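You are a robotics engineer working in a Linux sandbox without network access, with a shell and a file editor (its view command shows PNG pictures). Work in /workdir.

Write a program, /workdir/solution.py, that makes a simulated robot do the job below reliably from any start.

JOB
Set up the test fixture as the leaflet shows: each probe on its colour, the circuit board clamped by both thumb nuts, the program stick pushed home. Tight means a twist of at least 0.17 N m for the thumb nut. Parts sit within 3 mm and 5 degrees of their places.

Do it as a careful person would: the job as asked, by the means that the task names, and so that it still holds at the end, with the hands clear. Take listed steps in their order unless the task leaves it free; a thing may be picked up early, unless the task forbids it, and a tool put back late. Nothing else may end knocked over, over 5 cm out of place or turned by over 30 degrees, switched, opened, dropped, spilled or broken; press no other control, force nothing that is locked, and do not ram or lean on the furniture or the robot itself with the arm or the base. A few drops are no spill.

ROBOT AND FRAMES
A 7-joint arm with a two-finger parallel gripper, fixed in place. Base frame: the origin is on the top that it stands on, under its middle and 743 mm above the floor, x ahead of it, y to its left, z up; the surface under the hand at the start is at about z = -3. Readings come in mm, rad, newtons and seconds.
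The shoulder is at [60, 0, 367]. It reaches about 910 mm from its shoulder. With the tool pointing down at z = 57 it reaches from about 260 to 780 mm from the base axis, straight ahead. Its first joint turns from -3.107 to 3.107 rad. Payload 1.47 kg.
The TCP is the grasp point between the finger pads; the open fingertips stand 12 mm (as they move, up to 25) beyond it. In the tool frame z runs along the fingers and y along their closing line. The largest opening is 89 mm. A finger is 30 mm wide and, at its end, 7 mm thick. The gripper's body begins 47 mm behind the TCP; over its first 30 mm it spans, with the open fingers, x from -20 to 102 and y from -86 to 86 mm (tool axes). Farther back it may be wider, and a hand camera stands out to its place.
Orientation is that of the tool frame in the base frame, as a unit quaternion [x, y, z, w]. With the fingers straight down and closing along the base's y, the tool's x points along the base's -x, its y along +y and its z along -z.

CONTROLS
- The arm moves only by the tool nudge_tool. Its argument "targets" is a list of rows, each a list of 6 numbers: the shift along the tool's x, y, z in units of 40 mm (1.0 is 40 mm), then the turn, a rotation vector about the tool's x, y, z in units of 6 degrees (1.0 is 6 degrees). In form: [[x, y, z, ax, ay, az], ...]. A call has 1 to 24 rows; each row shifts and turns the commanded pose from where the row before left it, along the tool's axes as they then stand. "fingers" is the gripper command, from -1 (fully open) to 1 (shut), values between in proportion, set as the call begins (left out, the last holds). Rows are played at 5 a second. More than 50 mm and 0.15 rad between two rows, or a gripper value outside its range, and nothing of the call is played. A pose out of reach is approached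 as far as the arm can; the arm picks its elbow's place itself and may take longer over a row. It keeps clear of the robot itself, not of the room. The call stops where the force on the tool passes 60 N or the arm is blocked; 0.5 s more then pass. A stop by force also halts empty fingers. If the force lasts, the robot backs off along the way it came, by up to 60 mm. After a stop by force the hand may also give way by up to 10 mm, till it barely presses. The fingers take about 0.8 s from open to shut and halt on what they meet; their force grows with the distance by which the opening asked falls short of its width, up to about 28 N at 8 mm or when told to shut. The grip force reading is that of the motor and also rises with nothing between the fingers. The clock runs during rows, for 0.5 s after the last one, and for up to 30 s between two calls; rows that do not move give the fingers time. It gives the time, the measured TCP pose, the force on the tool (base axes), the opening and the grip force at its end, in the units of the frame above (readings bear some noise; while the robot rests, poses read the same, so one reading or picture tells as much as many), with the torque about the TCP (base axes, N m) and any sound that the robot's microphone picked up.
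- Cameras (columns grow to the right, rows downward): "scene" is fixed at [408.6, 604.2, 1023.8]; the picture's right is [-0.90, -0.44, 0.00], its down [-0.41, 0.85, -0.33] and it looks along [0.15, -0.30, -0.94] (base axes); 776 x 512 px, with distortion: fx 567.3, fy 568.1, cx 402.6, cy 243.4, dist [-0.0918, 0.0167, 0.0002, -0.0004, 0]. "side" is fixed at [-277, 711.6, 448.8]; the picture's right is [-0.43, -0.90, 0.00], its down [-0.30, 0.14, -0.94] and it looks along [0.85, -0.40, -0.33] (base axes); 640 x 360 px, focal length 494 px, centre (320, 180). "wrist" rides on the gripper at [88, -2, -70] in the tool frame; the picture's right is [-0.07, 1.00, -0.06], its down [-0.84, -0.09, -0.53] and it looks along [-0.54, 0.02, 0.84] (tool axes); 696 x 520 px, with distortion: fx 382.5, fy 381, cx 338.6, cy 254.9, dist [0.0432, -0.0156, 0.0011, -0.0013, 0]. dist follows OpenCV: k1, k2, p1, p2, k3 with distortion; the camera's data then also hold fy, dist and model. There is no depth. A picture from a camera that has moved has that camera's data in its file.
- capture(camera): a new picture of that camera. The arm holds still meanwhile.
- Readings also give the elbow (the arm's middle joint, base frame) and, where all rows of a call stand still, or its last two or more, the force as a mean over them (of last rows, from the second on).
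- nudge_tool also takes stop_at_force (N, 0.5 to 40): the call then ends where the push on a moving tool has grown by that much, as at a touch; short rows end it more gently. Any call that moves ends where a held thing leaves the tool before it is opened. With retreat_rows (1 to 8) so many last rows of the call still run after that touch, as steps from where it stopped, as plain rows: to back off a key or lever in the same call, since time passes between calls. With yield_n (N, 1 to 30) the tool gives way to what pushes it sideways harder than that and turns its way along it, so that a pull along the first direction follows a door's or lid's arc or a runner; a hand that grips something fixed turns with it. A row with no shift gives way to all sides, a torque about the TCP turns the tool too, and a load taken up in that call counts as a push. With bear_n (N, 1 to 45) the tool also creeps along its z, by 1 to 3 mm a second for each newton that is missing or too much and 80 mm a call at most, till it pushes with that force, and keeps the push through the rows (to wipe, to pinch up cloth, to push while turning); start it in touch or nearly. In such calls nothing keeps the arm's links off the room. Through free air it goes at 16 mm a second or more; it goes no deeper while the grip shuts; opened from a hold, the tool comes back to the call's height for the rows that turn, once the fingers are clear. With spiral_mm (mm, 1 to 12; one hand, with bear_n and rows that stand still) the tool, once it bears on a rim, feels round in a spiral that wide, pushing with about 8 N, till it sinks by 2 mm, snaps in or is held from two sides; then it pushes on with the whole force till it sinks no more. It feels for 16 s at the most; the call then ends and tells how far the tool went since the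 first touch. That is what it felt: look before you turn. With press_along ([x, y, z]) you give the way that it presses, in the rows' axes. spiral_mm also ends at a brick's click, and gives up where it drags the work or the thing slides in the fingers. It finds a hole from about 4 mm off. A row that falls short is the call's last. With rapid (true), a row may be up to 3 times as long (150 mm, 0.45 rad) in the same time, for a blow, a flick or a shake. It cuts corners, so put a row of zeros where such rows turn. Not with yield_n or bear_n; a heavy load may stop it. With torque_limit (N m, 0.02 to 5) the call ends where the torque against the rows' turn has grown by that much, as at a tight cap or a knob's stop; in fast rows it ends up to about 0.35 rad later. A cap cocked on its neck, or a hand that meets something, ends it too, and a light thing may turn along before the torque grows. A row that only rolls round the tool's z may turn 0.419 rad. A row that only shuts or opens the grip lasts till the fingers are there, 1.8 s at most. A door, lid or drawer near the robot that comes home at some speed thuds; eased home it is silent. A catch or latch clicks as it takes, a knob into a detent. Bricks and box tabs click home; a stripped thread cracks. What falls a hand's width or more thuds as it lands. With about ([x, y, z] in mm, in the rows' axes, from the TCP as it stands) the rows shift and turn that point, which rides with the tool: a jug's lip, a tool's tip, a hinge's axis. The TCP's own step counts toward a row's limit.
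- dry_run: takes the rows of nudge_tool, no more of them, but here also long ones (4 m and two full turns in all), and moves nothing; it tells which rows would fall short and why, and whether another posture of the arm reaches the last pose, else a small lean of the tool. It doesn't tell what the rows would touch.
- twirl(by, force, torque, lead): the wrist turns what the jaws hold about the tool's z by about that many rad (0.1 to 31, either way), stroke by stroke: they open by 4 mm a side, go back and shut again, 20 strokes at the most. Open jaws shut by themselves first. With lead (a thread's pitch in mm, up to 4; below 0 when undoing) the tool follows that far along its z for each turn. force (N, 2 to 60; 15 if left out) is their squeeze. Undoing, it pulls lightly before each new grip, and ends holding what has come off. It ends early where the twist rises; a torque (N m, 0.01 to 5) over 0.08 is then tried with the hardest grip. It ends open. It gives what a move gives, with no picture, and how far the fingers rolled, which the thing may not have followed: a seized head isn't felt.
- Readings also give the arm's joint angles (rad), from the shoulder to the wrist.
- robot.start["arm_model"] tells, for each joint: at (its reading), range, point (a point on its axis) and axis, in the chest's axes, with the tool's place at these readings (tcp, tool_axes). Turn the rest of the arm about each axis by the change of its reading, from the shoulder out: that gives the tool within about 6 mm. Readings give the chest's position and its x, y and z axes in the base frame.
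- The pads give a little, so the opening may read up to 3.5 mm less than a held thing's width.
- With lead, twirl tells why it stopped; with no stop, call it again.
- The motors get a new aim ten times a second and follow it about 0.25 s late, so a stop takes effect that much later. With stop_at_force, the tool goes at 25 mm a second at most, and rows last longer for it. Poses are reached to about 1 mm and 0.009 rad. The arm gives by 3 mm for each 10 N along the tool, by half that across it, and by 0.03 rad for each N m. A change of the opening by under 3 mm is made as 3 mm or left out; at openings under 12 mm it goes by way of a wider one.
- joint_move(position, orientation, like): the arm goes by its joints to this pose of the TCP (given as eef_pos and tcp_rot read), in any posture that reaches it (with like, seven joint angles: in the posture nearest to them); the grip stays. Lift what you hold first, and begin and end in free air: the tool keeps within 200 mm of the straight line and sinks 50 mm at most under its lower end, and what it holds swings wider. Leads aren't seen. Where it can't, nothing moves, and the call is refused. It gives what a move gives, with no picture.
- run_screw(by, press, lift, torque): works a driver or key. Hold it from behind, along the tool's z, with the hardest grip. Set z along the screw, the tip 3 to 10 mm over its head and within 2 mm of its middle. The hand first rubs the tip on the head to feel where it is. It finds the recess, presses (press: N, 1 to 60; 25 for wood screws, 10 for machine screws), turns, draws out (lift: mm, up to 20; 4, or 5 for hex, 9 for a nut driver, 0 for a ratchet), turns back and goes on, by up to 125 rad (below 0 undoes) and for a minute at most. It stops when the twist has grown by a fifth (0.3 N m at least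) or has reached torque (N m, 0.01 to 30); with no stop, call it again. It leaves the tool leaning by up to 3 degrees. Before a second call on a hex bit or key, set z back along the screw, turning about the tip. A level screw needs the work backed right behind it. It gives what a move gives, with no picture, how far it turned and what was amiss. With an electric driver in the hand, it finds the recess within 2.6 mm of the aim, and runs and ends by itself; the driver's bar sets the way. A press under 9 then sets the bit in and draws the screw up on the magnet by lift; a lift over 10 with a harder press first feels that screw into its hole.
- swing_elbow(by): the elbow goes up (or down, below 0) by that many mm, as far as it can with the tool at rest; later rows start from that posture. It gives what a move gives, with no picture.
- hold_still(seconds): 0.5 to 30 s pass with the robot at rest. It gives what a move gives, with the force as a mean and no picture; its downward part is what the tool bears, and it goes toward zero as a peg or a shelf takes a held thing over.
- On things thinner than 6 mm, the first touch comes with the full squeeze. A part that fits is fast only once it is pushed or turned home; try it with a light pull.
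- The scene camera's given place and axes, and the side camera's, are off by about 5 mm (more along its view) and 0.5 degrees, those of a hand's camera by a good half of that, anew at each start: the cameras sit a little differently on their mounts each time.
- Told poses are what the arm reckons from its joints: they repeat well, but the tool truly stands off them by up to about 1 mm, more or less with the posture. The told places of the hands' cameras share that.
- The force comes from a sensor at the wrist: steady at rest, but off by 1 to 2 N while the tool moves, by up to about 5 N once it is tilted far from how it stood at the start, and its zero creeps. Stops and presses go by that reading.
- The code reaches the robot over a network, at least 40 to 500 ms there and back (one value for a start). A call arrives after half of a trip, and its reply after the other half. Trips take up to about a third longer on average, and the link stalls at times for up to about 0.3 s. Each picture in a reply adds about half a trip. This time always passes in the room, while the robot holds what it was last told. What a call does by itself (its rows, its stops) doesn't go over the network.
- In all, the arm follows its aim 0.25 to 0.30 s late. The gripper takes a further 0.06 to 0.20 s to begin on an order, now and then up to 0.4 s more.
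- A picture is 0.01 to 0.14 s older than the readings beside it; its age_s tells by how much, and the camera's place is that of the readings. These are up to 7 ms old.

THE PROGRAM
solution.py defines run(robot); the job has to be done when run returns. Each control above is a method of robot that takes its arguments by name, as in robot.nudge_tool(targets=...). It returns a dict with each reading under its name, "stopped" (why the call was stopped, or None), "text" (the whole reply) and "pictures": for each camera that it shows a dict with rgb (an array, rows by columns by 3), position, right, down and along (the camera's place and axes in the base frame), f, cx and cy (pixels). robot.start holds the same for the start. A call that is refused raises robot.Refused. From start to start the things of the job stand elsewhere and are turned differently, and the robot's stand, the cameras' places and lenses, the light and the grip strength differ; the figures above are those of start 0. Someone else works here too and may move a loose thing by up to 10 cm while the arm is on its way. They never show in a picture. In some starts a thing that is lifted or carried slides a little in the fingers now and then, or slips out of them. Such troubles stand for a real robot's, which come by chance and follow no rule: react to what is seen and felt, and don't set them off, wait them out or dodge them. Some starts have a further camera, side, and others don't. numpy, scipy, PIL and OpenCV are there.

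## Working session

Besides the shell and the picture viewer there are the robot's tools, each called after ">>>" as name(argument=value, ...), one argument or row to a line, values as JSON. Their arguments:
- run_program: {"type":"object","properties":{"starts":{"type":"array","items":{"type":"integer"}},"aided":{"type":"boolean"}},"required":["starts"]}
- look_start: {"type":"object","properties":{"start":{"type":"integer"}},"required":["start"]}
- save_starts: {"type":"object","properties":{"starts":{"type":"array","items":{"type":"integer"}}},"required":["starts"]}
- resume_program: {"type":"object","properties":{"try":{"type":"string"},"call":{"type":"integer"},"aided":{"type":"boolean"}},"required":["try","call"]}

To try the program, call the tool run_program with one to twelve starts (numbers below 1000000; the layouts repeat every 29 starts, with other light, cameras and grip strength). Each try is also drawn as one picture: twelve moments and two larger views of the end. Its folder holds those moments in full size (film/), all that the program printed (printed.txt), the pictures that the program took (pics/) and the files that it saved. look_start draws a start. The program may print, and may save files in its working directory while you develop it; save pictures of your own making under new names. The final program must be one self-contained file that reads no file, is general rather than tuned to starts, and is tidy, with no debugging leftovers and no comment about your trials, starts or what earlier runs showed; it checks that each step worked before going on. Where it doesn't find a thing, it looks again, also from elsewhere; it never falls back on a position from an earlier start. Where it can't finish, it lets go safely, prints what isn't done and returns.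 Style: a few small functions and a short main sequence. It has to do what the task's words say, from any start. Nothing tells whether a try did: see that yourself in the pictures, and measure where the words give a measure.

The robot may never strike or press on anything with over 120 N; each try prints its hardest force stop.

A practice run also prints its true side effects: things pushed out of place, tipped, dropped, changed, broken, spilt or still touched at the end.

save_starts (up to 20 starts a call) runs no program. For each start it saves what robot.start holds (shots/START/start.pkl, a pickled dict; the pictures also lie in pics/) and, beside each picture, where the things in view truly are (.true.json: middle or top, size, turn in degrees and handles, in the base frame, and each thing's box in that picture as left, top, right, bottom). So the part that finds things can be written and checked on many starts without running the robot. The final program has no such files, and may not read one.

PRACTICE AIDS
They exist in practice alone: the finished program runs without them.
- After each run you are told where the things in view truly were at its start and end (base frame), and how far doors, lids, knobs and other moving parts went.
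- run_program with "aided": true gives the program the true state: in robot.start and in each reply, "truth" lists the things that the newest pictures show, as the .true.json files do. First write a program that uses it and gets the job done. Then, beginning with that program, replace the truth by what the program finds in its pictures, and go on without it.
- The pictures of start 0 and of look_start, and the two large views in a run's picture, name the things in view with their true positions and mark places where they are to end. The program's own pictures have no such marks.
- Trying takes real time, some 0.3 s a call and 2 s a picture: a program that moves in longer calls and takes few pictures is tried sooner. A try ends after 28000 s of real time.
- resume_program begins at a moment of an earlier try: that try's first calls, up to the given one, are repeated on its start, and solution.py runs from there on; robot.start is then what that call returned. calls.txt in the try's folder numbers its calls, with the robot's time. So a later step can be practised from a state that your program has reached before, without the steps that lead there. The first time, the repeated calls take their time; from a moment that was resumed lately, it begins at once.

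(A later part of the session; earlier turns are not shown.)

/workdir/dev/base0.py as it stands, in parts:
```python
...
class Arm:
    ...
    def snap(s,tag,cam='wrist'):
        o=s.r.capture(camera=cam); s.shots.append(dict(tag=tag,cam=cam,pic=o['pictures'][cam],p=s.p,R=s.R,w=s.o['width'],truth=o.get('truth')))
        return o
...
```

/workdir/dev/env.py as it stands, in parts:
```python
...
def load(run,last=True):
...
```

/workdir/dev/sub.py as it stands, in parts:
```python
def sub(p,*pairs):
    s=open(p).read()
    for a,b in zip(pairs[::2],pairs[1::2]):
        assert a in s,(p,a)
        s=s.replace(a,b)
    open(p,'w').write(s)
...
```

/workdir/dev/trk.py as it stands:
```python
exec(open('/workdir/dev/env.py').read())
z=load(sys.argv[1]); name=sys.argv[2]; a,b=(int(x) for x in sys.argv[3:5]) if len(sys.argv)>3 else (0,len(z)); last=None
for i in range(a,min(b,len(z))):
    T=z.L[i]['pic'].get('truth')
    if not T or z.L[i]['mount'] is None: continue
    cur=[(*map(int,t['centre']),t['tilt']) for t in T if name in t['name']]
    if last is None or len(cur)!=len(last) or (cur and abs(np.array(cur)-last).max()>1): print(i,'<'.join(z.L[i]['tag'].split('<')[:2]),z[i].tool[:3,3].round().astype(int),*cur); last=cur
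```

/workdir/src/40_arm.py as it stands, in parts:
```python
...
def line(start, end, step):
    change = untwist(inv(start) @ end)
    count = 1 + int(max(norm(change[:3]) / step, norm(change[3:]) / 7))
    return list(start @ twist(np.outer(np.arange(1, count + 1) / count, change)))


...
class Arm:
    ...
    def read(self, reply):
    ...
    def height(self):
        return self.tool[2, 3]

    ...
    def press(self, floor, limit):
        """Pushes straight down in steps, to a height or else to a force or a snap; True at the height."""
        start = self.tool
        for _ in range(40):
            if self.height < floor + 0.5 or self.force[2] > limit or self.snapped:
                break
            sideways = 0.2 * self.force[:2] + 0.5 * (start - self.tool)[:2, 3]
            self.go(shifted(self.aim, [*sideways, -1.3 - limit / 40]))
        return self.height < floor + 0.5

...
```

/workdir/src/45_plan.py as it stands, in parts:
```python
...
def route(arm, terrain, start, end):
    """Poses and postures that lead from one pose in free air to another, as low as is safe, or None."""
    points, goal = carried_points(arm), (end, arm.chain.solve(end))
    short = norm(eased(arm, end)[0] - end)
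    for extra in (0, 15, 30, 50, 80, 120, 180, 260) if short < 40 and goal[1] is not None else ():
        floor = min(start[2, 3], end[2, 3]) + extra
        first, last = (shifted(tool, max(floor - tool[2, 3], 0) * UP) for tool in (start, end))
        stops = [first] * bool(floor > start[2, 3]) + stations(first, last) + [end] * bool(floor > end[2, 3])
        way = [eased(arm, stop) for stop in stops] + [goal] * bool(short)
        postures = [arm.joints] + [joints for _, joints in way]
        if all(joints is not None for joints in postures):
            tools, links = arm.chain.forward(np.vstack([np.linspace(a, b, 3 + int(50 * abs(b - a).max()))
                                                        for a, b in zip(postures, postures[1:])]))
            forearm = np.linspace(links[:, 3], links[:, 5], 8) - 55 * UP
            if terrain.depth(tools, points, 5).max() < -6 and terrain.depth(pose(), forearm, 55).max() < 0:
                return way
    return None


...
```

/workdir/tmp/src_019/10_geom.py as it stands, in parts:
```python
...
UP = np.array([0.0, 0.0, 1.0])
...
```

>>> run_program(
  starts=[2,10,6,11,12,13],
  aided=true,
)

```text
start 2: the program ran to its end; ended at 312 s after 221 calls; force stops 0; side effects: none; picture: runs/020_start2/film.png
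truly, at the start (base frame, mm): red probe middle [660.0, 175.0, 23.0], turned 51.0 degrees; yellow probe middle [664.0, 225.0, 23.0], turned -97.0 degrees; blue probe middle [792.0, 139.0, 21.0], turned -6.0 degrees; blue probe middle [756.0, 219.0, 23.0], turned 105.0 degrees; red probe middle [706.0, 172.0, 23.0], turned -10.0 degrees; yellow probe middle [752.0, 169.0, 23.0], turned -179.0 degrees; locating pin middle [710.0, 222.0, 27.0], turned 123.0 degrees; locating pin middle [802.0, 216.0, 27.0], turned -43.0 degrees; spacer sleeve middle [558.0, 206.0, 13.0], turned 80.0 degrees; spacer sleeve middle [414.0, 262.0, 13.0], turned -2.0 degrees; carrier plate middle [719.0, 41.0, 20.0], turned -17.0 degrees; circuit board middle [249.0, 38.0, 24.0], turned -62.0 degrees; clamp bridge middle [264.0, 152.0, 19.0], turned -7.0 degrees; thumb nut middle [387.0, 283.0, 13.0], turned 18.0 degrees; thumb nut middle [367.0, 217.0, 13.0], turned 22.0 degrees; program stick middle [299.0, 106.0, 12.0], turned 172.0 degrees
truly, at the end (base frame, mm): red probe middle [660.0, 175.0, 23.0], turned 51.0 degrees; yellow probe middle [664.0, 225.0, 23.0], turned -97.0 degrees; blue probe middle [792.0, 139.0, 21.0], turned -6.0 degrees; blue probe middle [756.0, 219.0, 23.0], turned 105.0 degrees; red probe middle [706.0, 172.0, 23.0], turned -10.0 degrees; yellow probe middle [752.0, 169.0, 23.0], turned -179.0 degrees; locating pin middle [710.0, 222.0, 27.0], turned 123.0 degrees; locating pin middle [802.0, 215.0, 27.0], turned -43.0 degrees; spacer sleeve middle [558.0, 206.0, 13.0], turned 80.0 degrees; spacer sleeve middle [414.0, 262.0, 13.0], turned -2.0 degrees; carrier plate middle [719.0, 41.0, 20.0], turned -17.0 degrees; circuit board middle [249.0, 39.0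, 24.0], turned -62.0 degrees; clamp bridge middle [264.0, 152.0, 19.0], turned -7.0 degrees; thumb nut middle [387.0, 282.0, 13.0], turned 18.0 degrees; thumb nut middle [367.0, 217.0, 13.0], turned 22.0 degrees; program stick middle [428.0, 120.0, 42.0], turned -4.0 degrees
Setback: the program stick lies otherwise than planned for
Setback: the program stick lies otherwise than planned for
True
real 460 cpu 89

start 10: the program ran to its end; ended at 517 s after 348 calls; force stops 0; side effects: none; picture: runs/020_start10/film.png
truly, at the start (base frame, mm): red probe middle [662.0, 191.0, 24.0], turned -113.0 degrees; yellow probe middle [708.0, 189.0, 24.0], turned -144.0 degrees; blue probe middle [797.0, 133.0, 24.0], turned 45.0 degrees; blue probe middle [754.0, 186.0, 24.0], turned -101.0 degrees; red probe middle [705.0, 139.0, 24.0], turned 175.0 degrees; yellow probe middle [751.0, 136.0, 24.0], turned -156.0 degrees; locating pin middle [800.0, 183.0, 28.0], turned -158.0 degrees; locating pin middle [659.0, 141.0, 28.0], turned 177.0 degrees; spacer sleeve middle [518.0, -101.0, 2.0], turned 66.0 degrees; spacer sleeve middle [468.0, 224.0, 14.0], turned -140.0 degrees; carrier plate middle [721.0, 0.0, 21.0], turned 178.0 degrees; circuit board middle [250.0, 20.0, 25.0], turned 177.0 degrees; clamp bridge middle [299.0, 119.0, 20.0], turned -165.0 degrees; thumb nut middle [465.0, 186.0, 14.0], turned 152.0 degrees; thumb nut middle [371.0, 226.0, 14.0], turned -166.0 degrees; program stick middle [298.0, 184.0, 13.0], turned 133.0 degrees
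truly, at the end (base frame, mm): red probe middle [662.0, 191.0, 24.0], turned -113.0 degrees; yellow probe middle [708.0, 189.0, 24.0], turned -144.0 degrees; blue probe middle [797.0, 133.0, 24.0], turned 45.0 degrees; blue probe middle [754.0, 186.0, 24.0], turned -101.0 degrees; red probe middle [705.0, 139.0, 24.0], turned 175.0 degrees; yellow probe middle [751.0, 136.0, 24.0], turned -156.0 degrees; locating pin middle [800.0, 183.0, 28.0], turned -158.0 degrees; locating pin middle [659.0, 141.0, 28.0], turned 177.0 degrees; spacer sleeve middle [518.0, -101.0, 2.0], turned 66.0 degrees; spacer sleeve middle [468.0, 224.0, 14.0], turned -140.0 degrees; carrier plate middle [721.0, 0.0, 21.0], turned 178.0 degrees; circuit board middle [250.0, 20.0, 25.0], turned 176.0 degrees; clamp bridge middle [299.0, 119.0, 20.0], turned -165.0 degrees; thumb nut middle [465.0, 186.0, 14.0], turned 152.0 degrees; thumb nut middle [371.0, 226.0, 14.0], turned -166.0 degrees; program stick middle [428.0, 85.0, 45.0], turned -4.0 degrees
Setback: the program stick slipped out of the fingers
Setback: the program stick has shifted too far in the fingers
True
real 730 cpu 156

start 6: the program ran to its end; ended at 247 s after 155 calls; force stops 0; side effects: none; picture: runs/020_start6/film.png
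truly, at the start (base frame, mm): red probe middle [790.0, 239.0, 26.0], turned 57.0 degrees; yellow probe middle [744.0, 245.0, 26.0], turned 28.0 degrees; blue probe middle [784.0, 190.0, 26.0], turned 105.0 degrees; blue probe middle [693.0, 200.0, 26.0], turned 173.0 degrees; red probe middle [706.0, 275.0, 24.0], turned 102.0 degrees; yellow probe middle [739.0, 195.0, 26.0], turned 109.0 degrees; locating pin middle [653.0, 255.0, 30.0], turned -91.0 degrees; locating pin middle [647.0, 205.0, 30.0], turned 119.0 degrees; spacer sleeve middle [597.0, 257.0, 15.0], turned 143.0 degrees; spacer sleeve middle [443.0, 253.0, 15.0], turned 30.0 degrees; carrier plate middle [704.0, 66.0, 23.0], turned -33.0 degrees; circuit board middle [225.0, 94.0, 27.0], turned -177.0 degrees; clamp bridge middle [253.0, 203.0, 21.0], turned -1.0 degrees; thumb nut middle [403.0, 296.0, 16.0], turned 158.0 degrees; thumb nut middle [353.0, 238.0, 16.0], turned -167.0 degrees; program stick middle [311.0, 151.0, 14.0], turned -175.0 degrees
truly, at the end (base frame, mm): red probe middle [790.0, 239.0, 26.0], turned 57.0 degrees; yellow probe middle [744.0, 245.0, 26.0], turned 28.0 degrees; blue probe middle [784.0, 190.0, 26.0], turned 105.0 degrees; blue probe middle [693.0, 200.0, 26.0], turned 173.0 degrees; red probe middle [706.0, 275.0, 24.0], turned 102.0 degrees; yellow probe middle [739.0, 195.0, 26.0], turned 109.0 degrees; locating pin middle [653.0, 255.0, 30.0], turned -91.0 degrees; locating pin middle [647.0, 205.0, 30.0], turned 119.0 degrees; spacer sleeve middle [597.0, 257.0, 15.0], turned 143.0 degrees; spacer sleeve middle [443.0, 253.0, 15.0], turned 30.0 degrees; carrier plate middle [704.0, 66.0, 23.0], turned -33.0 degrees; circuit board middle [225.0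, 94.0, 27.0], turned -177.0 degrees; clamp bridge middle [253.0, 203.0, 21.0], turned -1.0 degrees; thumb nut middle [403.0, 296.0, 16.0], turned 158.0 degrees; thumb nut middle [353.0, 238.0, 16.0], turned -167.0 degrees; program stick middle [413.0, 162.0, 45.0], turned -6.0 degrees
True
real 378 cpu 68

start 11: the program ran to its end; ended at 281 s after 171 calls; force stops 0; side effects: none; picture: runs/020_start11/film.png
truly, at the start (base frame, mm): red probe middle [689.0, 115.0, 24.0], turned -27.0 degrees; yellow probe middle [826.0, 147.0, 26.0], turned -156.0 degrees; blue probe middle [780.0, 145.0, 26.0], turned 106.0 degrees; blue probe middle [734.0, 143.0, 26.0], turned 37.0 degrees; red probe middle [686.0, 191.0, 26.0], turned 167.0 degrees; yellow probe middle [732.0, 193.0, 26.0], turned -106.0 degrees; locating pin middle [771.0, 221.0, 28.0], turned -31.0 degrees; locating pin middle [823.0, 197.0, 30.0], turned 178.0 degrees; spacer sleeve middle [543.0, -85.0, 4.0], turned 131.0 degrees; spacer sleeve middle [475.0, 180.0, 16.0], turned 162.0 degrees; carrier plate middle [765.0, 7.0, 23.0], turned 15.0 degrees; circuit board middle [293.0, -21.0, 27.0], turned -177.0 degrees; clamp bridge middle [290.0, 68.0, 22.0], turned 163.0 degrees; thumb nut middle [511.0, 207.0, 16.0], turned 177.0 degrees; thumb nut middle [408.0, 151.0, 16.0], turned 84.0 degrees; program stick middle [390.0, 13.0, 15.0], turned 22.0 degrees
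truly, at the end (base frame, mm): red probe middle [689.0, 115.0, 24.0], turned -27.0 degrees; yellow probe middle [826.0, 147.0, 26.0], turned -156.0 degrees; blue probe middle [780.0, 145.0, 26.0], turned 106.0 degrees; blue probe middle [734.0, 143.0, 26.0], turned 37.0 degrees; red probe middle [686.0, 191.0, 26.0], turned 167.0 degrees; yellow probe middle [732.0, 193.0, 26.0], turned -106.0 degrees; locating pin middle [771.0, 221.0, 28.0], turned -31.0 degrees; locating pin middle [823.0, 197.0, 30.0], turned 178.0 degrees; spacer sleeve middle [543.0, -85.0, 4.0], turned 131.0 degrees; spacer sleeve middle [475.0, 180.0, 16.0], turned 162.0 degrees; carrier plate middle [765.0, 7.0, 23.0], turned 15.0 degrees; circuit board middle [294.0, -21.0, 27.0], turned -177.0 degrees; clamp bridge middle [290.0, 68.0, 22.0], turned 163.0 degrees; thumb nut middle [511.0, 207.0, 16.0], turned 177.0 degrees; thumb nut middle [408.0, 151.0, 16.0], turned 84.0 degrees; program stick middle [463.0, 61.0, 46.0], turned 3.0 degrees
True
real 441 cpu 91

start 12: the program ran to its end; ended at 321 s after 177 calls; force stops 0; side effects: none; picture: runs/020_start12/film.png
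truly, at the start (base frame, mm): red probe middle [548.0, 533.0, 25.0], turned 41.0 degrees; yellow probe middle [616.0, 528.0, 25.0], turned 136.0 degrees; blue probe middle [581.0, 565.0, 25.0], turned 40.0 degrees; blue probe middle [605.0, 490.0, 25.0], turned 143.0 degrees; red probe middle [549.0, 465.0, 25.0], turned 144.0 degrees; yellow probe middle [481.0, 470.0, 25.0], turned 90.0 degrees; locating pin middle [515.0, 434.0, 29.0], turned 116.0 degrees; locating pin middle [514.0, 502.0, 29.0], turned -66.0 degrees; spacer sleeve middle [318.0, 339.0, 14.0], turned 2.0 degrees; spacer sleeve middle [474.0, 134.0, 14.0], turned -106.0 degrees; carrier plate middle [660.0, 380.0, 22.0], turned -131.0 degrees; circuit board middle [322.0, 53.0, 26.0], turned -137.0 degrees; clamp bridge middle [256.0, 111.0, 20.0], turned 43.0 degrees; thumb nut middle [339.0, 329.0, 15.0], turned -168.0 degrees; thumb nut middle [279.0, 287.0, 15.0], turned -154.0 degrees; program stick middle [271.0, 224.0, 13.0], turned -96.0 degrees
truly, at the end (base frame, mm): red probe middle [548.0, 533.0, 25.0], turned 41.0 degrees; yellow probe middle [616.0, 528.0, 25.0], turned 136.0 degrees; blue probe middle [581.0, 565.0, 25.0], turned 40.0 degrees; blue probe middle [619.0, 475.0, 13.0], turned -136.0 degrees; red probe middle [549.0, 465.0, 25.0], turned 144.0 degrees; yellow probe middle [481.0, 470.0, 25.0], turned 90.0 degrees; locating pin middle [515.0, 434.0, 29.0], turned 116.0 degrees; locating pin middle [514.0, 502.0, 29.0], turned -66.0 degrees; spacer sleeve middle [318.0, 339.0, 14.0], turned 2.0 degrees; spacer sleeve middle [474.0, 134.0, 14.0], turned -106.0 degrees; carrier plate middle [660.0, 380.0, 22.0], turned -131.0 degrees; circuit board middle [322.0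, 54.0, 26.0], turned -137.0 degrees; clamp bridge middle [256.0, 111.0, 20.0], turned 43.0 degrees; thumb nut middle [339.0, 329.0, 15.0], turned -168.0 degrees; thumb nut middle [279.0, 287.0, 15.0], turned -154.0 degrees; program stick middle [397.0, 227.0, 44.0], turned 43.0 degrees
True
real 477 cpu 88

start 13: the program ran to its end; ended at 253 s after 168 calls; force stops 0; side effects: none; picture: runs/020_start13/film.png
truly, at the start (base frame, mm): red probe middle [773.0, 254.0, 29.0], turned -64.0 degrees; yellow probe middle [727.0, 254.0, 29.0], turned 157.0 degrees; blue probe middle [774.0, 204.0, 29.0], turned 88.0 degrees; blue probe middle [609.0, 267.0, 27.0], turned 33.0 degrees; red probe middle [681.0, 254.0, 29.0], turned 117.0 degrees; yellow probe middle [682.0, 204.0, 29.0], turned -105.0 degrees; locating pin middle [728.0, 204.0, 33.0], turned -127.0 degrees; locating pin middle [636.0, 204.0, 33.0], turned -160.0 degrees; spacer sleeve middle [525.0, 286.0, 18.0], turned 147.0 degrees; spacer sleeve middle [387.0, 281.0, 18.0], turned 151.0 degrees; carrier plate middle [708.0, 69.0, 26.0], turned 31.0 degrees; circuit board middle [235.0, 58.0, 30.0], turned -180.0 degrees; clamp bridge middle [265.0, 193.0, 24.0], turned 169.0 degrees; thumb nut middle [355.0, 238.0, 19.0], turned 7.0 degrees; thumb nut middle [289.0, 251.0, 19.0], turned 87.0 degrees; program stick middle [247.0, 271.0, 17.0], turned -138.0 degrees
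truly, at the end (base frame, mm): red probe middle [773.0, 254.0, 29.0], turned -64.0 degrees; yellow probe middle [727.0, 254.0, 29.0], turned 157.0 degrees; blue probe middle [774.0, 204.0, 29.0], turned 88.0 degrees; blue probe middle [609.0, 267.0, 27.0], turned 33.0 degrees; red probe middle [681.0, 254.0, 29.0], turned 117.0 degrees; yellow probe middle [682.0, 204.0, 29.0], turned -105.0 degrees; locating pin middle [728.0, 204.0, 33.0], turned -127.0 degrees; locating pin middle [636.0, 204.0, 33.0], turned -160.0 degrees; spacer sleeve middle [525.0, 286.0, 18.0], turned 147.0 degrees; spacer sleeve middle [387.0, 281.0, 18.0], turned 151.0 degrees; carrier plate middle [708.0, 69.0, 26.0], turned 31.0 degrees; circuit board middle [234.0, 58.0, 30.0], turned -180.0 degrees; clamp bridge middle [265.0, 193.0, 24.0], turned 169.0 degrees; thumb nut middle [355.0, 238.0, 19.0], turned 7.0 degrees; thumb nut middle [289.0, 251.0, 19.0], turned 87.0 degrees; program stick middle [408.0, 133.0, 49.0], turned 0.0 degrees
True
real 419 cpu 89
```

```bash
cd /workdir; for r in runs/020_*; do echo $r; sed -e 's/it found no way there; nothing moved//g; s/ | refused joint_move *([^)]*)//g; s/ | weight [-0-9.]*//; s/ | fixture ([^)]*) [0-9.]*//g; s/ | grip [0-9.]* ([^)]*)//' $r/log.txt | awk '/board/ && !/swung/ {next} {print}' | cut -c1-620; echo; done; python dev/trk.py 020_start12 "blue probe"
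```

```text
runs/020_start10

[18] == board 0.45 True | swung refused:  (0.3 -0.9 0 3.1 0 1 0.3) (-0.2 -1.4 0.6 3.1 0.6 1.4 -0.2) | seen (0 0.2 -0.2 0 0 0.1) 0.61 0.59 | deeper (-0.5 0.5 0.4) | hold (-0.3 -0.1 0.1) (-0.1 -0.4 0.2) 0.57 (-0.4 -0.1 0.1) (0 -0.5 0.2) 0.57
[21] == program stick 17.66 True 140.90 | seen (0.5 -0.4 0.2 -0.1 0 0) 0.60 0.57 | deeper (0 0.6 -2.1) | SLIP the held thing left the tool; the commanded pose is now the measured one (428.9 108.8 89.8)
[24] !! the program stick slipped out of the fingers
[40] == program stick 30.88 False 279.10 | seen (0.3 0.2 0.4 -1 0 0) 0.49 0.44 | deeper (-0.1 -0.7 -2.7) | hold (-0.1 0.2 -0.2) (0.1 0.3 0) 0.54 (0 0.2 -0.3) (0.1 0.5 0.1) 0.53
[43] == program stick 11.64 True 339.60 | seen (1 1.5 -0.2 0.6 0 0) 0.62 0.67 | deeper (-0.3 -0.7 -2.7) | swung refused:  (0.5 0.6 0.2 2.1 1 -0.3 0.1) (0.4 0.6 0.3 2.1 1.7 -0.8 -0.7) | hold (0 0.2 -0.1) (0 -0.3 0) 0.34 (0.9 0.2 2.2) (0.1 -20.8 0.4) 0.58 | place inf 0.00
[47] !! the program stick has shifted too far in the fingers | hold (0.1 0 -0.1) (-0.1 0.1 0) 0.57 (3.4 0.1 -2.7) (-0.3 -6 0.2) 0.66
[48] == program stick 10.10 True 425.40 | seen (0.4 0.3 0.5 1.7 0 0) 0.61 0.66 | deeper (0 0.5 -2.2) | swung refused:  (0.6 0.5 0.1 2.1 1 -0.3 0.1) (0.5 0.6 0.3 2.2 1.7 -0.8 -0.7) | hold (0 0.2 0.1) (0.1 0 0) 0.40 (0.6 0.2 1.5) (-0.1 -15.6 -0.5) 0.61 | place 1.70 0.00 | press (-0.3 0 7.7) (-3.3 -0.6 17.2) | heard snap | spiral (-0.3 -3.2 0.2) | press (-0.3 -3.2 0.2) (-1.7 0.1 -0.4) | inspect (2.1 -0.3 1 -0.4 4.5 1.3) 0.65

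runs/020_start11
 | swung refused:  (-0.6 -0.7 -0.1 3.1 0.5 0.8 -2) (-0.7 -0.7 -0.1 3.1 0.5 0.9 -2)
[21] == program stick 23.86 False 147.80 | seen (-0.1 -0.1 -0.3 -0.1 0 0) 0.56 0.55 | deeper (0.4 -0.2 -2) | hold (0.2 0.1 0.2) (0.1 -0.7 0) 0.46 (0.1 0.1 0.3) (-0.2 -1 0.3) 0.45
[24] == program stick 12.11 True 210.30 | seen (0.1 0 -0.2 -0.8 0 0) 0.62 0.68 | deeper (-0.3 0.2 -2.2) | hold (0 0.1 0) (0.2 -0.1 0) 0.54 (-0.1 0.1 0.2) (0.3 3.5 -0.1) 0.59 | place 0.99 0.00 | heard snap | press (0.2 -0.3 1) (0.1 0.6 3.8) | inspect (-0.9 0.1 -0.5 0 0 1.2) 0.60

runs/020_start12

[21] == program stick 19.23 False 163.00 | seen (-0.4 -0.5 0.2 -0.4 0 0) 0.64 0.58 | deeper (0.1 -0.1 -0.8) | hold (0.1 -0.1 0.2) (-0.2 -0.8 0) 0.43 (0.2 -0.1 -0.5) (-0.5 -2.4 -0.4) 0.47
[24] == program stick 11.85 True 218.20 | seen (0.1 1.1 -0.2 0.6 0 0) 0.63 0.66 | deeper (0.6 0.2 -1.3) | swung refused:  (1.2 0.5 0 2.2 0.9 -0.2 0.2) (1.1 0.5 0.1 2.2 1.6 -0.6 -0.7) | hold (0.1 -0.3 0.1) (0.1 0.4 0) 0.58 (0.1 -0.3 0) (0 1.3 0.7) 0.61 | place 0.66 0.00 | heard snap | press (-0.5 0 0.2) (-0.8 -0.3 9.3) | inspect (-0.1 -0.4 0.1 0 0 -0.2) 0.63

runs/020_start13
 | swung refused:  (1.6 -0.6 0.1 3.1 -0.5 1.2 2.7) (1.7 -0.6 0 3.1 -0.5 1.2 2.7)
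[18] == board 0.76 True | swung refused:  (0.4 -0.5 0 3.1 0.5 0.5 -0.1) (0.6 0.1 0.1 3.1 1.1 0 -0.4) | seen (0.2 0.2 -0.8 0 0 0.2) 0.63 0.61 | deeper (0.3 -0.8 -0.2) | hold (-0.2 0 0) (0.3 -0.4 0.3) 0.55 (-0.2 0 -0.1) (0.2 -0.4 0.3) 0.55
[21] == program stick 16.36 True 148.50 | seen (1 -0.4 -0.6 0.6 0 0) 0.63 0.64 | deeper (0.3 0.1 -2.3) | swung refused:  (1.4 0.3 0 2.6 0.9 -0.2 0.5) (1.3 0.4 0.1 2.6 1.7 -0.6 -0.3) | hold (0 0.2 0) (0.1 -0.1 0) 0.52 (-0.1 0.2 0) (0.1 3.3 -0.4) 0.54 | place 0.60 0.00 | heard snap | press (0.3 0.3 2) (-0.7 -1 8.3) | inspect (-1.4 -0.1 -1.3 0 0 0.9) 0.56

runs/020_start2

[18] == board 3.70 True | swung refused:  (-0.2 -0.4 0.4 3.1 0.4 0.5 -2.3) (-0.4 -0.5 0.7 3.1 0.7 0.5 -2.5) | seen (0.5 0 -0.4 0 0 0) 0.66 0.65 | deeper (0.1 -0.3 0.3) | hold (-0.2 -0.1 0.3) (0.1 -0.1 -0.3) 0.65 (-0.2 -0.1 0.3) (0.2 -0.2 -0.3) 0.66
[21] == program stick 14.25 True 140.80 | seen (1.5 0.2 34.5 -179.5 0 0) 0.64 0.20
[23] !! the program stick lies otherwise than planned for
[23] == program stick 11.66 True 150.30 | seen (-3 -0.1 33.1 179.2 0 0) 0.53 0.55
[25] !! the program stick lies otherwise than planned for
[25] == program stick 20.65 False 168.40 | seen (2 -0.4 -1.2 0.3 0 0) 0.66 0.64 | deeper (0 0.4 -3.5) | hold (-0.2 -0.2 -0.1) (0 0.2 0) 0.55 (0 -0.3 -0.3) (-0.2 1.6 -0.3) 0.56
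[28] == program stick 11.74 True 222.70 | seen (1.3 0 1.6 -0.1 0 0) 0.57 0.52 | deeper (0 -0.1 -3.2) | hold (-0.1 -0.3 -0.1) (0.1 -0.3 0) 0.58 (-2.4 -0.4 1) (0 -3.8 -0.2) 0.52 | place 3.61 0.00 | press (0 1 5.1) (-1.8 3.6 17.5) | inspect (-1.6 0.1 -1.3 0 0 0.2) 0.65 | heard snap | home (0 -0.4 0.2) (-1 -0.6 12.6) | inspect (0.8 -0.3 0.5 0 0 0.5) 0.60

runs/020_start6

[18] == board 1.28 True | swung refused:  (0.9 -0.4 -0.2 3.1 0.4 0.5 0.2) (0.7 0.1 0.1 3.1 1.1 0 -0.3) | seen (-0.1 0.8 -0.3 0 0 0.1) 0.63 0.60 | deeper (0.3 -0.3 0.1) | hold (-0.1 -0.2 0.2) (0.2 -0.3 0.3) 0.57 (-0.1 -0.3 0.3) (0.4 -0.3 0.3) 0.58
[21] == program stick 14.27 True 168.70 | seen (0.8 0 0.2 -0.4 1.1 -2.5) 0.55 0.50 | deeper (-0.6 0.2 -3.4) | hold (0.1 -0.3 0) (0.1 0.1 0) 0.59 (0.2 -0.2 -0.1) (0.6 0.3 -0.1) 0.60 | place 2.41 0.00 | heard snap | press (-0.1 0.4 0.5) (0.4 0 10.5) | inspect (0.1 -0.1 0.2 0 0 0.9) 0.69

2 find_fixture<explore [386 231 392] (581, 565, 25, 0) (605, 490, 25, 2)
28 sights<inspect [397 220 112] (581, 565, 25, 0) (619, 475, 13, 90)
```

```bash
cd /workdir && python dev/trk.py 020_start10 "program stick" 40 60;  python - <<'E'
import pickle
for r in ('020_start10','019_start10','020_start13','020_start11'):
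    L=pickle.load(open(f'/workdir/runs/{r}/shots.pkl','rb'))
    print([t for t in L[-1]['pic']['truth'] if 'stick' in t['name']])
E
```

```text
40 sights<look_closer [462 118 116] (441, 70, 37, 90)
42 put_aside<fetch [544 148  46] (543, 160, 25, 90)
43 sights<look_closer [455 286  63] (544, 159, 13, 90)
45 sights<bring [475  44 146] (474, 28, 127, 29)
46 sights<bring [429 100  87] (428, 85, 67, 29)
47 put_aside<free_hand [545 173  52] (544, 160, 31, 98)
48 sights<look_closer [456 285  65] (544, 159, 13, 90)
50 sights<bring [475  44 146] (474, 28, 126, 15)
51 sights<bring [430 100  88] (429, 84, 68, 15)
52 sights<inspect [416  76 128] (428, 85, 45, 1)
[{'name': 'program stick', 'centre': [428.0, 85.0, 45.0], 'size': [20.0, 12.0, 43.0], 'yaw': -4.0, 'tilt': 1, 'foot_top_z': [23.0, 67.0]}]
[{'name': 'program stick', 'centre': [426.0, 82.0, 44.0], 'size': [20.0, 12.0, 43.0], 'yaw': 177.0, 'tilt': 1, 'foot_top_z': [22.0, 65.0]}]
[{'name': 'program stick', 'centre': [408.0, 133.0, 49.0], 'size': [20.0, 12.0, 43.0], 'yaw': 0.0, 'tilt': 1, 'foot_top_z': [27.0, 71.0]}]
[{'name': 'program stick', 'centre': [463.0, 61.0, 46.0], 'size': [20.0, 12.0, 43.0], 'yaw': 3.0, 'tilt': 1, 'foot_top_z': [24.0, 68.0]}]
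```

```bash
cd /workdir && python - <<'E'
exec(open('dev/sub.py').read())
sub('src/40_arm.py','''        """Pushes straight down in steps, to a height or else to a force or a snap; True at the height."""''',
'''        """Pushes straight down in steps to a height (True) or else to a force, which is less after a snap."""''',
'''self.force[2] > limit or self.snapped:''','''self.force[2] > (min(limit, 12) if self.snapped else limit):''')
sub('src/45_plan.py','''            forearm = np.linspace(links[:, 3], links[:, 5], 8) - 55 * UP
''','''            tools = np.vstack([tools] + [line(a, b, 10) for (a, _), (b, _) in zip([(start, None)] + way, way)])
            forearm = np.linspace(links[:, 3], links[:, 5], 8) - 55 * UP
''')
E
sh dev/mk.sh; rm -rf tmp/src_021; cp -r src tmp/src_021
```

```text
unused []
unused methods []
```

>>> run_program(
  starts=[11,12,13,14,15,16],
  aided=true,
)

```text
start 11: the program ran to its end; ended at 1853 s after 1072 calls; force stops 0; side effects: none; picture: runs/021_start11/film.png
truly, at the start (base frame, mm): red probe middle [689.0, 115.0, 24.0], turned -27.0 degrees; yellow probe middle [826.0, 147.0, 26.0], turned -156.0 degrees; blue probe middle [780.0, 145.0, 26.0], turned 106.0 degrees; blue probe middle [734.0, 143.0, 26.0], turned 37.0 degrees; red probe middle [686.0, 191.0, 26.0], turned 167.0 degrees; yellow probe middle [732.0, 193.0, 26.0], turned -106.0 degrees; locating pin middle [771.0, 221.0, 28.0], turned -31.0 degrees; locating pin middle [823.0, 197.0, 30.0], turned 178.0 degrees; spacer sleeve middle [543.0, -85.0, 4.0], turned 131.0 degrees; spacer sleeve middle [475.0, 180.0, 16.0], turned 162.0 degrees; carrier plate middle [765.0, 7.0, 23.0], turned 15.0 degrees; circuit board middle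 [293.0, -21.0, 27.0], turned -177.0 degrees; clamp bridge middle [290.0, 68.0, 22.0], turned 163.0 degrees; thumb nut middle [511.0, 207.0, 16.0], turned 177.0 degrees; thumb nut middle [408.0, 151.0, 16.0], turned 84.0 degrees; program stick middle [390.0, 13.0, 15.0], turned 22.0 degrees
truly, at the end (base frame, mm): red probe middle [555.0, -3.0, 36.0], turned -42.0 degrees; yellow probe middle [497.0, 25.0, 36.0], turned -164.0 degrees; blue probe middle [553.0, 27.0, 36.0], turned 98.0 degrees; blue probe middle [498.0, -5.0, 36.0], turned 25.0 degrees; red probe middle [525.0, 26.0, 36.0], turned 109.0 degrees; yellow probe middle [526.0, -5.0, 36.0], turned -120.0 degrees; locating pin middle [480.0, -1.0, 40.0], turned -63.0 degrees; locating pin middle [573.0, 31.0, 40.0], turned 178.0 degrees; spacer sleeve middle [458.0, 7.0, 40.0], turned -26.0 degrees; spacer sleeve middle [594.0, 14.0, 40.0], turned 124.0 degrees; carrier plate middle [526.0, 10.0, 49.0], turned -177.0 degrees; circuit board middle [525.0, 10.0, 58.0], turned -177.0 degrees; clamp bridge middle [526.0, 11.0, 66.0], turned -177.0 degrees; thumb nut middle [458.0, 7.0, 86.0], turned -171.0 degrees; thumb nut middle [594.0, 14.0, 87.0], turned -176.0 degrees; program stick middle [461.0, 61.0, 45.0], turned 3.0 degrees
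Setback: the red probe did not come up freely
Setback: the spacer sleeve lies otherwise than planned for
Setback: the spacer sleeve lies otherwise than planned for
Setback: the hand met something on its way down
Setback: the circuit board slipped out of the fingers
The fixture is set up.
real 4049 cpu 170

start 12: the program ran to its end; ended at 1653 s after 869 calls; force stops 0; side effects: none; picture: runs/021_start12/film.png
truly, at the start (base frame, mm): red probe middle [548.0, 533.0, 25.0], turned 41.0 degrees; yellow probe middle [616.0, 528.0, 25.0], turned 136.0 degrees; blue probe middle [581.0, 565.0, 25.0], turned 40.0 degrees; blue probe middle [605.0, 490.0, 25.0], turned 143.0 degrees; red probe middle [549.0, 465.0, 25.0], turned 144.0 degrees; yellow probe middle [481.0, 470.0, 25.0], turned 90.0 degrees; locating pin middle [515.0, 434.0, 29.0], turned 116.0 degrees; locating pin middle [514.0, 502.0, 29.0], turned -66.0 degrees; spacer sleeve middle [318.0, 339.0, 14.0], turned 2.0 degrees; spacer sleeve middle [474.0, 134.0, 14.0], turned -106.0 degrees; carrier plate middle [660.0, 380.0, 22.0], turned -131.0 degrees; circuit board middle [322.0, 53.0, 26.0], turned -137.0 degrees; clamp bridge middle [256.0, 111.0, 20.0], turned 43.0 degrees; thumb nut middle [339.0, 329.0, 15.0], turned -168.0 degrees; thumb nut middle [279.0, 287.0, 15.0], turned -154.0 degrees; program stick middle [271.0, 224.0, 13.0], turned -96.0 degrees
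truly, at the end (base frame, mm): red probe middle [468.0, 241.0, 35.0], turned 30.0 degrees; yellow probe middle [447.0, 222.0, 35.0], turned -6.0 degrees; blue probe middle [489.0, 260.0, 35.0], turned 30.0 degrees; blue probe middle [468.0, 200.0, 35.0], turned 112.0 degrees; red probe middle [508.0, 238.0, 35.0], turned 122.0 degrees; yellow probe middle [489.0, 219.0, 35.0], turned 69.0 degrees; locating pin middle [500.0, 276.0, 39.0], turned -174.0 degrees; locating pin middle [451.0, 192.0, 39.0], turned -143.0 degrees; spacer sleeve middle [429.0, 183.0, 38.0], turned 47.0 degrees; spacer sleeve middle [528.0, 276.0, 38.0], turned -27.0 degrees; carrier plate middle [479.0, 230.0, 48.0], turned -137.0 degrees; circuit board middle [479.0, 229.0, 56.0], turned -137.0 degrees; clamp bridge middle [479.0, 230.0, 65.0], turned 43.0 degrees; thumb nut middle [428.0, 183.0, 85.0], turned -152.0 degrees; thumb nut middle [528.0, 276.0, 85.0], turned -55.0 degrees; program stick middle [397.0, 226.0, 44.0], turned 43.0 degrees
The fixture is set up.
real 2461 cpu 122

start 13: the program ran to its end; ended at 1274 s after 819 calls; force stops 0; side effects: none; picture: runs/021_start13/film.png
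truly, at the start (base frame, mm): red probe middle [773.0, 254.0, 29.0], turned -64.0 degrees; yellow probe middle [727.0, 254.0, 29.0], turned 157.0 degrees; blue probe middle [774.0, 204.0, 29.0], turned 88.0 degrees; blue probe middle [609.0, 267.0, 27.0], turned 33.0 degrees; red probe middle [681.0, 254.0, 29.0], turned 117.0 degrees; yellow probe middle [682.0, 204.0, 29.0], turned -105.0 degrees; locating pin middle [728.0, 204.0, 33.0], turned -127.0 degrees; locating pin middle [636.0, 204.0, 33.0], turned -160.0 degrees; spacer sleeve middle [525.0, 286.0, 18.0], turned 147.0 degrees; spacer sleeve middle [387.0, 281.0, 18.0], turned 151.0 degrees; carrier plate middle [708.0, 69.0, 26.0], turned 31.0 degrees; circuit board middle [235.0, 58.0, 30.0], turned -180.0 degrees; clamp bridge middle [265.0, 193.0, 24.0], turned 169.0 degrees; thumb nut middle [355.0, 238.0, 19.0], turned 7.0 degrees; thumb nut middle [289.0, 251.0, 19.0], turned 87.0 degrees; program stick middle [247.0, 271.0, 17.0], turned -138.0 degrees
truly, at the end (base frame, mm): red probe middle [470.0, 95.0, 39.0], turned -73.0 degrees; yellow probe middle [441.0, 96.0, 39.0], turned 137.0 degrees; blue probe middle [498.0, 95.0, 39.0], turned 87.0 degrees; blue probe middle [442.0, 65.0, 39.0], turned 17.0 degrees; red probe middle [498.0, 65.0, 39.0], turned 110.0 degrees; yellow probe middle [469.0, 65.0, 39.0], turned -114.0 degrees; locating pin middle [423.0, 71.0, 43.0], turned 73.0 degrees; locating pin middle [517.0, 99.0, 43.0], turned -109.0 degrees; spacer sleeve middle [401.0, 80.0, 42.0], turned 106.0 degrees; spacer sleeve middle [537.0, 80.0, 42.0], turned 93.0 degrees; carrier plate middle [469.0, 80.0, 52.0], turned -180.0 degrees; circuit board middle [470.0, 80.0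, 60.0], turned 180.0 degrees; clamp bridge middle [470.0, 80.0, 69.0], turned 0.0 degrees; thumb nut middle [537.0, 80.0, 89.0], turned 100.0 degrees; thumb nut middle [401.0, 80.0, 89.0], turned 137.0 degrees; program stick middle [408.0, 133.0, 48.0], turned 0.0 degrees
The fixture is set up.
real 2030 cpu 123

start 14: the program ran to its end; ended at 1412 s after 943 calls; force stops 0; side effects: none; picture: runs/021_start14/film.png
truly, at the start (base frame, mm): red probe middle [753.0, 109.0, 20.0], turned -74.0 degrees; yellow probe middle [708.0, 114.0, 20.0], turned -103.0 degrees; blue probe middle [712.0, 164.0, 20.0], turned -150.0 degrees; blue probe middle [804.0, 155.0, 20.0], turned -81.0 degrees; red probe middle [799.0, 105.0, 20.0], turned 21.0 degrees; yellow probe middle [658.0, 97.0, 19.0], turned -99.0 degrees; locating pin middle [667.0, 168.0, 24.0], turned 174.0 degrees; locating pin middle [758.0, 159.0, 24.0], turned 176.0 degrees; spacer sleeve middle [362.0, 106.0, 9.0], turned -45.0 degrees; spacer sleeve middle [292.0, -44.0, 9.0], turned 23.0 degrees; carrier plate middle [721.0, -24.0, 17.0], turned 145.0 degrees; circuit board middle [248.0, 13.0, 21.0], turned 174.0 degrees; clamp bridge middle [257.0, 102.0, 15.0], turned -6.0 degrees; thumb nut middle [440.0, 214.0, 10.0], turned -153.0 degrees; thumb nut middle [393.0, 202.0, 10.0], turned 42.0 degrees; program stick middle [297.0, 155.0, 8.0], turned -70.0 degrees
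truly, at the end (base frame, mm): red probe middle [511.0, -6.0, 30.0], turned -84.0 degrees; yellow probe middle [458.0, 29.0, 30.0], turned -113.0 degrees; blue probe middle [455.0, -1.0, 30.0], turned -161.0 degrees; blue probe middle [514.0, 24.0, 30.0], turned -108.0 degrees; red probe middle [486.0, 26.0, 30.0], turned 22.0 degrees; yellow probe middle [483.0, -4.0, 30.0], turned -99.0 degrees; locating pin middle [534.0, 26.0, 34.0], turned -130.0 degrees; locating pin middle [438.0, 7.0, 34.0], turned 138.0 degrees; spacer sleeve middle [552.0, 5.0, 33.0], turned -84.0 degrees; spacer sleeve middle [416.0, 18.0, 33.0], turned -69.0 degrees; carrier plate middle [485.0, 11.0, 43.0], turned 175.0 degrees; circuit board middle [484.0, 11.0, 51.0], turned 174.0 degrees; clamp bridge middle [485.0, 11.0, 60.0], turned -6.0 degrees; thumb nut middle [552.0, 5.0, 80.0], turned -63.0 degrees; thumb nut middle [417.0, 18.0, 80.0], turned 46.0 degrees; program stick middle [428.0, 70.0, 39.0], turned -4.0 degrees
Setback: the program stick is not where it was seen
The fixture is set up.
real 2038 cpu 156

start 15: the program ran to its end; ended at 1397 s after 917 calls; force stops 0; side effects: none; picture: runs/021_start15/film.png
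truly, at the start (base frame, mm): red probe middle [794.0, 197.0, 25.0], turned -10.0 degrees; yellow probe middle [744.0, 151.0, 25.0], turned 129.0 degrees; blue probe middle [702.0, 205.0, 25.0], turned -111.0 degrees; blue probe middle [652.0, 158.0, 25.0], turned -38.0 degrees; red probe middle [698.0, 155.0, 25.0], turned -32.0 degrees; yellow probe middle [656.0, 208.0, 25.0], turned -90.0 degrees; locating pin middle [748.0, 201.0, 30.0], turned -76.0 degrees; locating pin middle [790.0, 147.0, 30.0], turned 117.0 degrees; spacer sleeve middle [409.0, 259.0, 15.0], turned 33.0 degrees; spacer sleeve middle [500.0, 252.0, 15.0], turned 50.0 degrees; carrier plate middle [709.0, 13.0, 23.0], turned -177.0 degrees; circuit board middle [228.0, 50.0, 26.0], turned -10.0 degrees; clamp bridge middle [246.0, 145.0, 21.0], turned -4.0 degrees; thumb nut middle [447.0, 204.0, 16.0], turned 119.0 degrees; thumb nut middle [356.0, 229.0, 16.0], turned 63.0 degrees; program stick middle [310.0, 222.0, 14.0], turned 14.0 degrees
truly, at the end (base frame, mm): red probe middle [477.0, 63.0, 35.0], turned -6.0 degrees; yellow probe middle [474.0, 33.0, 35.0], turned 148.0 degrees; blue probe middle [505.0, 61.0, 35.0], turned -122.0 degrees; blue probe middle [446.0, 35.0, 35.0], turned -48.0 degrees; red probe middle [502.0, 30.0, 35.0], turned -42.0 degrees; yellow probe middle [449.0, 65.0, 35.0], turned -111.0 degrees; locating pin middle [525.0, 63.0, 40.0], turned -166.0 degrees; locating pin middle [429.0, 43.0, 40.0], turned -65.0 degrees; spacer sleeve middle [544.0, 42.0, 39.0], turned -27.0 degrees; spacer sleeve middle [408.0, 53.0, 39.0], turned 9.0 degrees; carrier plate middle [476.0, 48.0, 48.0], turned 175.0 degrees; circuit board middle [476.0, 48.0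, 57.0], turned 175.0 degrees; clamp bridge middle [475.0, 47.0, 65.0], turned -5.0 degrees; thumb nut middle [544.0, 42.0, 86.0], turned -167.0 degrees; thumb nut middle [408.0, 54.0, 86.0], turned 77.0 degrees; program stick middle [418.0, 106.0, 45.0], turned -5.0 degrees
Setback: the thumb nut slipped out of the fingers
The fixture is set up.
real 2280 cpu 124

start 16: the program ran to its end; ended at 1577 s after 875 calls; force stops 0; side effects: none; picture: runs/021_start16/film.png
truly, at the start (base frame, mm): red probe middle [691.0, 180.0, 22.0], turned -114.0 degrees; yellow probe middle [689.0, 230.0, 22.0], turned 133.0 degrees; blue probe middle [620.0, 225.0, 22.0], turned -144.0 degrees; blue probe middle [737.0, 182.0, 22.0], turned -117.0 degrees; red probe middle [781.0, 234.0, 22.0], turned -145.0 degrees; yellow probe middle [645.0, 178.0, 22.0], turned -171.0 degrees; locating pin middle [783.0, 184.0, 26.0], turned -9.0 degrees; locating pin middle [735.0, 232.0, 26.0], turned -31.0 degrees; spacer sleeve middle [495.0, 229.0, 12.0], turned -35.0 degrees; spacer sleeve middle [439.0, 249.0, 12.0], turned -75.0 degrees; carrier plate middle [724.0, 51.0, 19.0], turned -176.0 degrees; circuit board middle [251.0, 14.0, 23.0], turned -177.0 degrees; clamp bridge middle [247.0, 104.0, 18.0], turned -26.0 degrees; thumb nut middle [394.0, 188.0, 12.0], turned 171.0 degrees; thumb nut middle [345.0, 100.0, 12.0], turned 116.0 degrees; program stick middle [330.0, 163.0, 11.0], turned 68.0 degrees
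truly, at the end (base frame, mm): red probe middle [513.0, 32.0, 32.0], turned -126.0 degrees; yellow probe middle [485.0, 30.0, 32.0], turned 116.0 degrees; blue probe middle [457.0, 29.0, 32.0], turned -164.0 degrees; blue probe middle [511.0, 62.0, 32.0], turned -126.0 degrees; red probe middle [482.0, 60.0, 32.0], turned -146.0 degrees; yellow probe middle [455.0, 59.0, 32.0], turned 178.0 degrees; locating pin middle [438.0, 34.0, 36.0], turned 176.0 degrees; locating pin middle [530.0, 68.0, 36.0], turned 162.0 degrees; spacer sleeve middle [416.0, 41.0, 35.0], turned -66.0 degrees; spacer sleeve middle [551.0, 49.0, 35.0], turned -122.0 degrees; carrier plate middle [483.0, 45.0, 45.0], turned -177.0 degrees; circuit board middle [484.0, 45.0, 54.0], turned -177.0 degrees; clamp bridge middle [484.0, 45.0, 62.0], turned 3.0 degrees; thumb nut middle [551.0, 50.0, 82.0], turned -96.0 degrees; thumb nut middle [416.0, 41.0, 82.0], turned 139.0 degrees; program stick middle [418.0, 95.0, 41.0], turned 4.0 degrees
The fixture is set up.
real 2421 cpu 103
```

```bash
cd /workdir; python dev/lg.py '021*' | cut -c1-260
```

```text
## 021_start11
[18] == red probe 0.51 True 82.90 | seen (-0.1 0.2 -2.6 0 0 0) 0.56 0.52 | grip 11.50 (-1.8 -0.9 6.2)
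[24] == red probe 0.51 True 164.20 | lift 0.00 (0.2 0.2 0.4) stopped in row 4: the held thing left the tool; the commanded pose is now the measured one
[26] !! the red probe did not come up freely
[44] == blue probe 1.22 True 350.60 | hold 0.33>0.44[0.0 0.1 0.7 0.2 -3.2 -0.1]
[74] == spacer sleeve 2.41 True 653.40 | seen (0.6 3.2 0.6 16.2 -2.4 -0.5) 0.62 0.50
[76] !! the spacer sleeve lies otherwise than planned for
[76] == spacer sleeve 3.07 True 665.80 | seen (-0.3 -2.6 1 -14.5 2.8 -0.1) 0.68 0.61
[78] !! the spacer sleeve lies otherwise than planned for
[78] == spacer sleeve 2.41 True 678.40
[80] !! the hand met something on its way down
[96] == spacer sleeve 4.12 True 786.60 | inspect (-0.9 1.9 1.1 9.1 3 -0.2) 0.65
[108] == circuit board 3.06 True 923.10 | SLIP the held thing left the tool; the commanded pose is now the measured one (406.1 25.6 136.2)
[110] !! the circuit board slipped out of the fingers
[138] == thumb nut 0.24 True 1168.60 | pull 0.00 (6.2 -0.5 -4.3) | tw19.02 | tw14.56
[146] == thumb nut 0.21 True 1388.20 | tw1.87T | tw0.65T | tw0.02T
[160] == program stick 11.18 True 1736.70 | heard snap | press (0 0.4 0.6) (-2.3 2.4 14.5)
## 021_start12
[63] == locating pin 3.44 True 566.90 | hold 0.38>0.47[0.1 -0.1 0.7 -3.6 2.9 0.0] | press (0.1 0.1 9.4) (-4 -2.3 10.4) | spiral (-0.9 -1.1 -1.1)
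[75] == spacer sleeve 2.35 True 724.20 | spiral (-0.5 -0.6 -0.4)
[99] == thumb nut 0.20 True 989.60 | tw19.02 | tw14.56
[107] == thumb nut 0.20 True 1209.40 | tw1.87T | tw0.65T | tw0.12T
[121] == program stick 11.45 True 1551.30 | heard snap | press (-0.3 0.6 0.7) (-1.7 -2.5 15.4)
## 021_start13
[42] == blue probe 1.21 True 278.80 | seen (0.2 0.1 -2.1 0 0 0) 0.49 0.40
[66] == spacer sleeve 1.22 True 455.40 | spiral (-1.4 -0.3 -0.2)
[96] == thumb nut 0.22 True 713.80 | hold 0.57>0.64[-0.1 -0.1 -0.7 -0.7 1.2 -0.3]
[104] == thumb nut 0.33 True 912.00 | tw18.50 | tw15.08 | tw1.90T | tw0.65T | tw0.02T
[115] == program stick 16.34 True 1171.00 | heard snap | press (0.1 -0.1 0.6) (-1.3 -1.8 12.6)
## 021_start14
[18] == secure yellow probe 0.52 | hold 0.33>0.41[0.0 0.4 0.6 -0.2 -1.2 0.0]
[51] == blue probe 2.94 True 324.20 | swung None (0 0.4 0.2 2.5 0.5 -0.2 -0.4) (0 0.4 0 2.5 0 -0.2 0) | hold 0.28>0.28[0.2 0.2 -0.3 0.1 -1.1 -0.3]
[57] == locating pin 4.06 True 368.30 | hold 0.36>0.44[0.0 0.1 1.2 -3.0 9.0 -0.2]
[107] == thumb nut 0.20 True 891.70 | tw1.89T | tw0.72T | tw0.02T
[118] == program stick 19.81 True 1162.50 | seen (0.8 2.7 2.6 -2.7 0 0) 0.00 0.00 | seen (23.8 -1.9 15 177.1 8.7 -19.4) 0.09 0.22
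[120] !! the program stick is not where it was seen
[136] == program stick 14.59 True 1308.00 | heard snap | press (-0.2 0.2 0) (-1.6 0.3 13.4)
## 021_start15
[96] == thumb nut 0.19 True 728.10 | SLIP the held thing left the tool; the commanded pose is now the measured one (446.7 203.7 51.5)
[98] !! the thumb nut slipped out of the fingers
[122] == thumb nut 0.21 True 1027.30 | tw18.50 | tw15.08 | tw1.87T | tw1.08T | tw0.02T
[133] == program stick 14.77 True 1298.20 | press (0.5 0.3 4.7) (-1.4 0.8 18.8) | heard snap
## 021_start16
[18] == secure blue probe 0.51 | hold 0.31>0.38[0.0 0.1 1.3 -2.3 7.9 0.1] | spiral (-2.4 -0.3 1.5)
[63] == locating pin 5.99 True 544.60 | press (0.8 0.2 11.2) (-1.7 -0.1 10.7) | spiral (-1.6 0 -0.5)
[69] == spacer sleeve 1.21 True 627.10 | press (-0.2 0.2 57.3) (-4.4 -0.6 11.6) | spiral (-1.5 -0.6 -0.3)
[75] == spacer sleeve 1.20 True 713.10 | spiral (-0.4 -0.8 0)
[107] == thumb nut 0.21 True 1182.60 | hold 0.41>0.64[0.0 0.0 -0.7 -1.2 3.8 -0.2] | press (0.5 0.5 3.5) (-2.7 0.3 9.6) | spiral (-0.9 -2 -1.2) | tw1.85T | tw0.63T | tw0.00T
[118] == program stick 12.61 True 1506.70 | heard snap | press (0.6 0.4 1) (-1.2 2.5 12.5)
```

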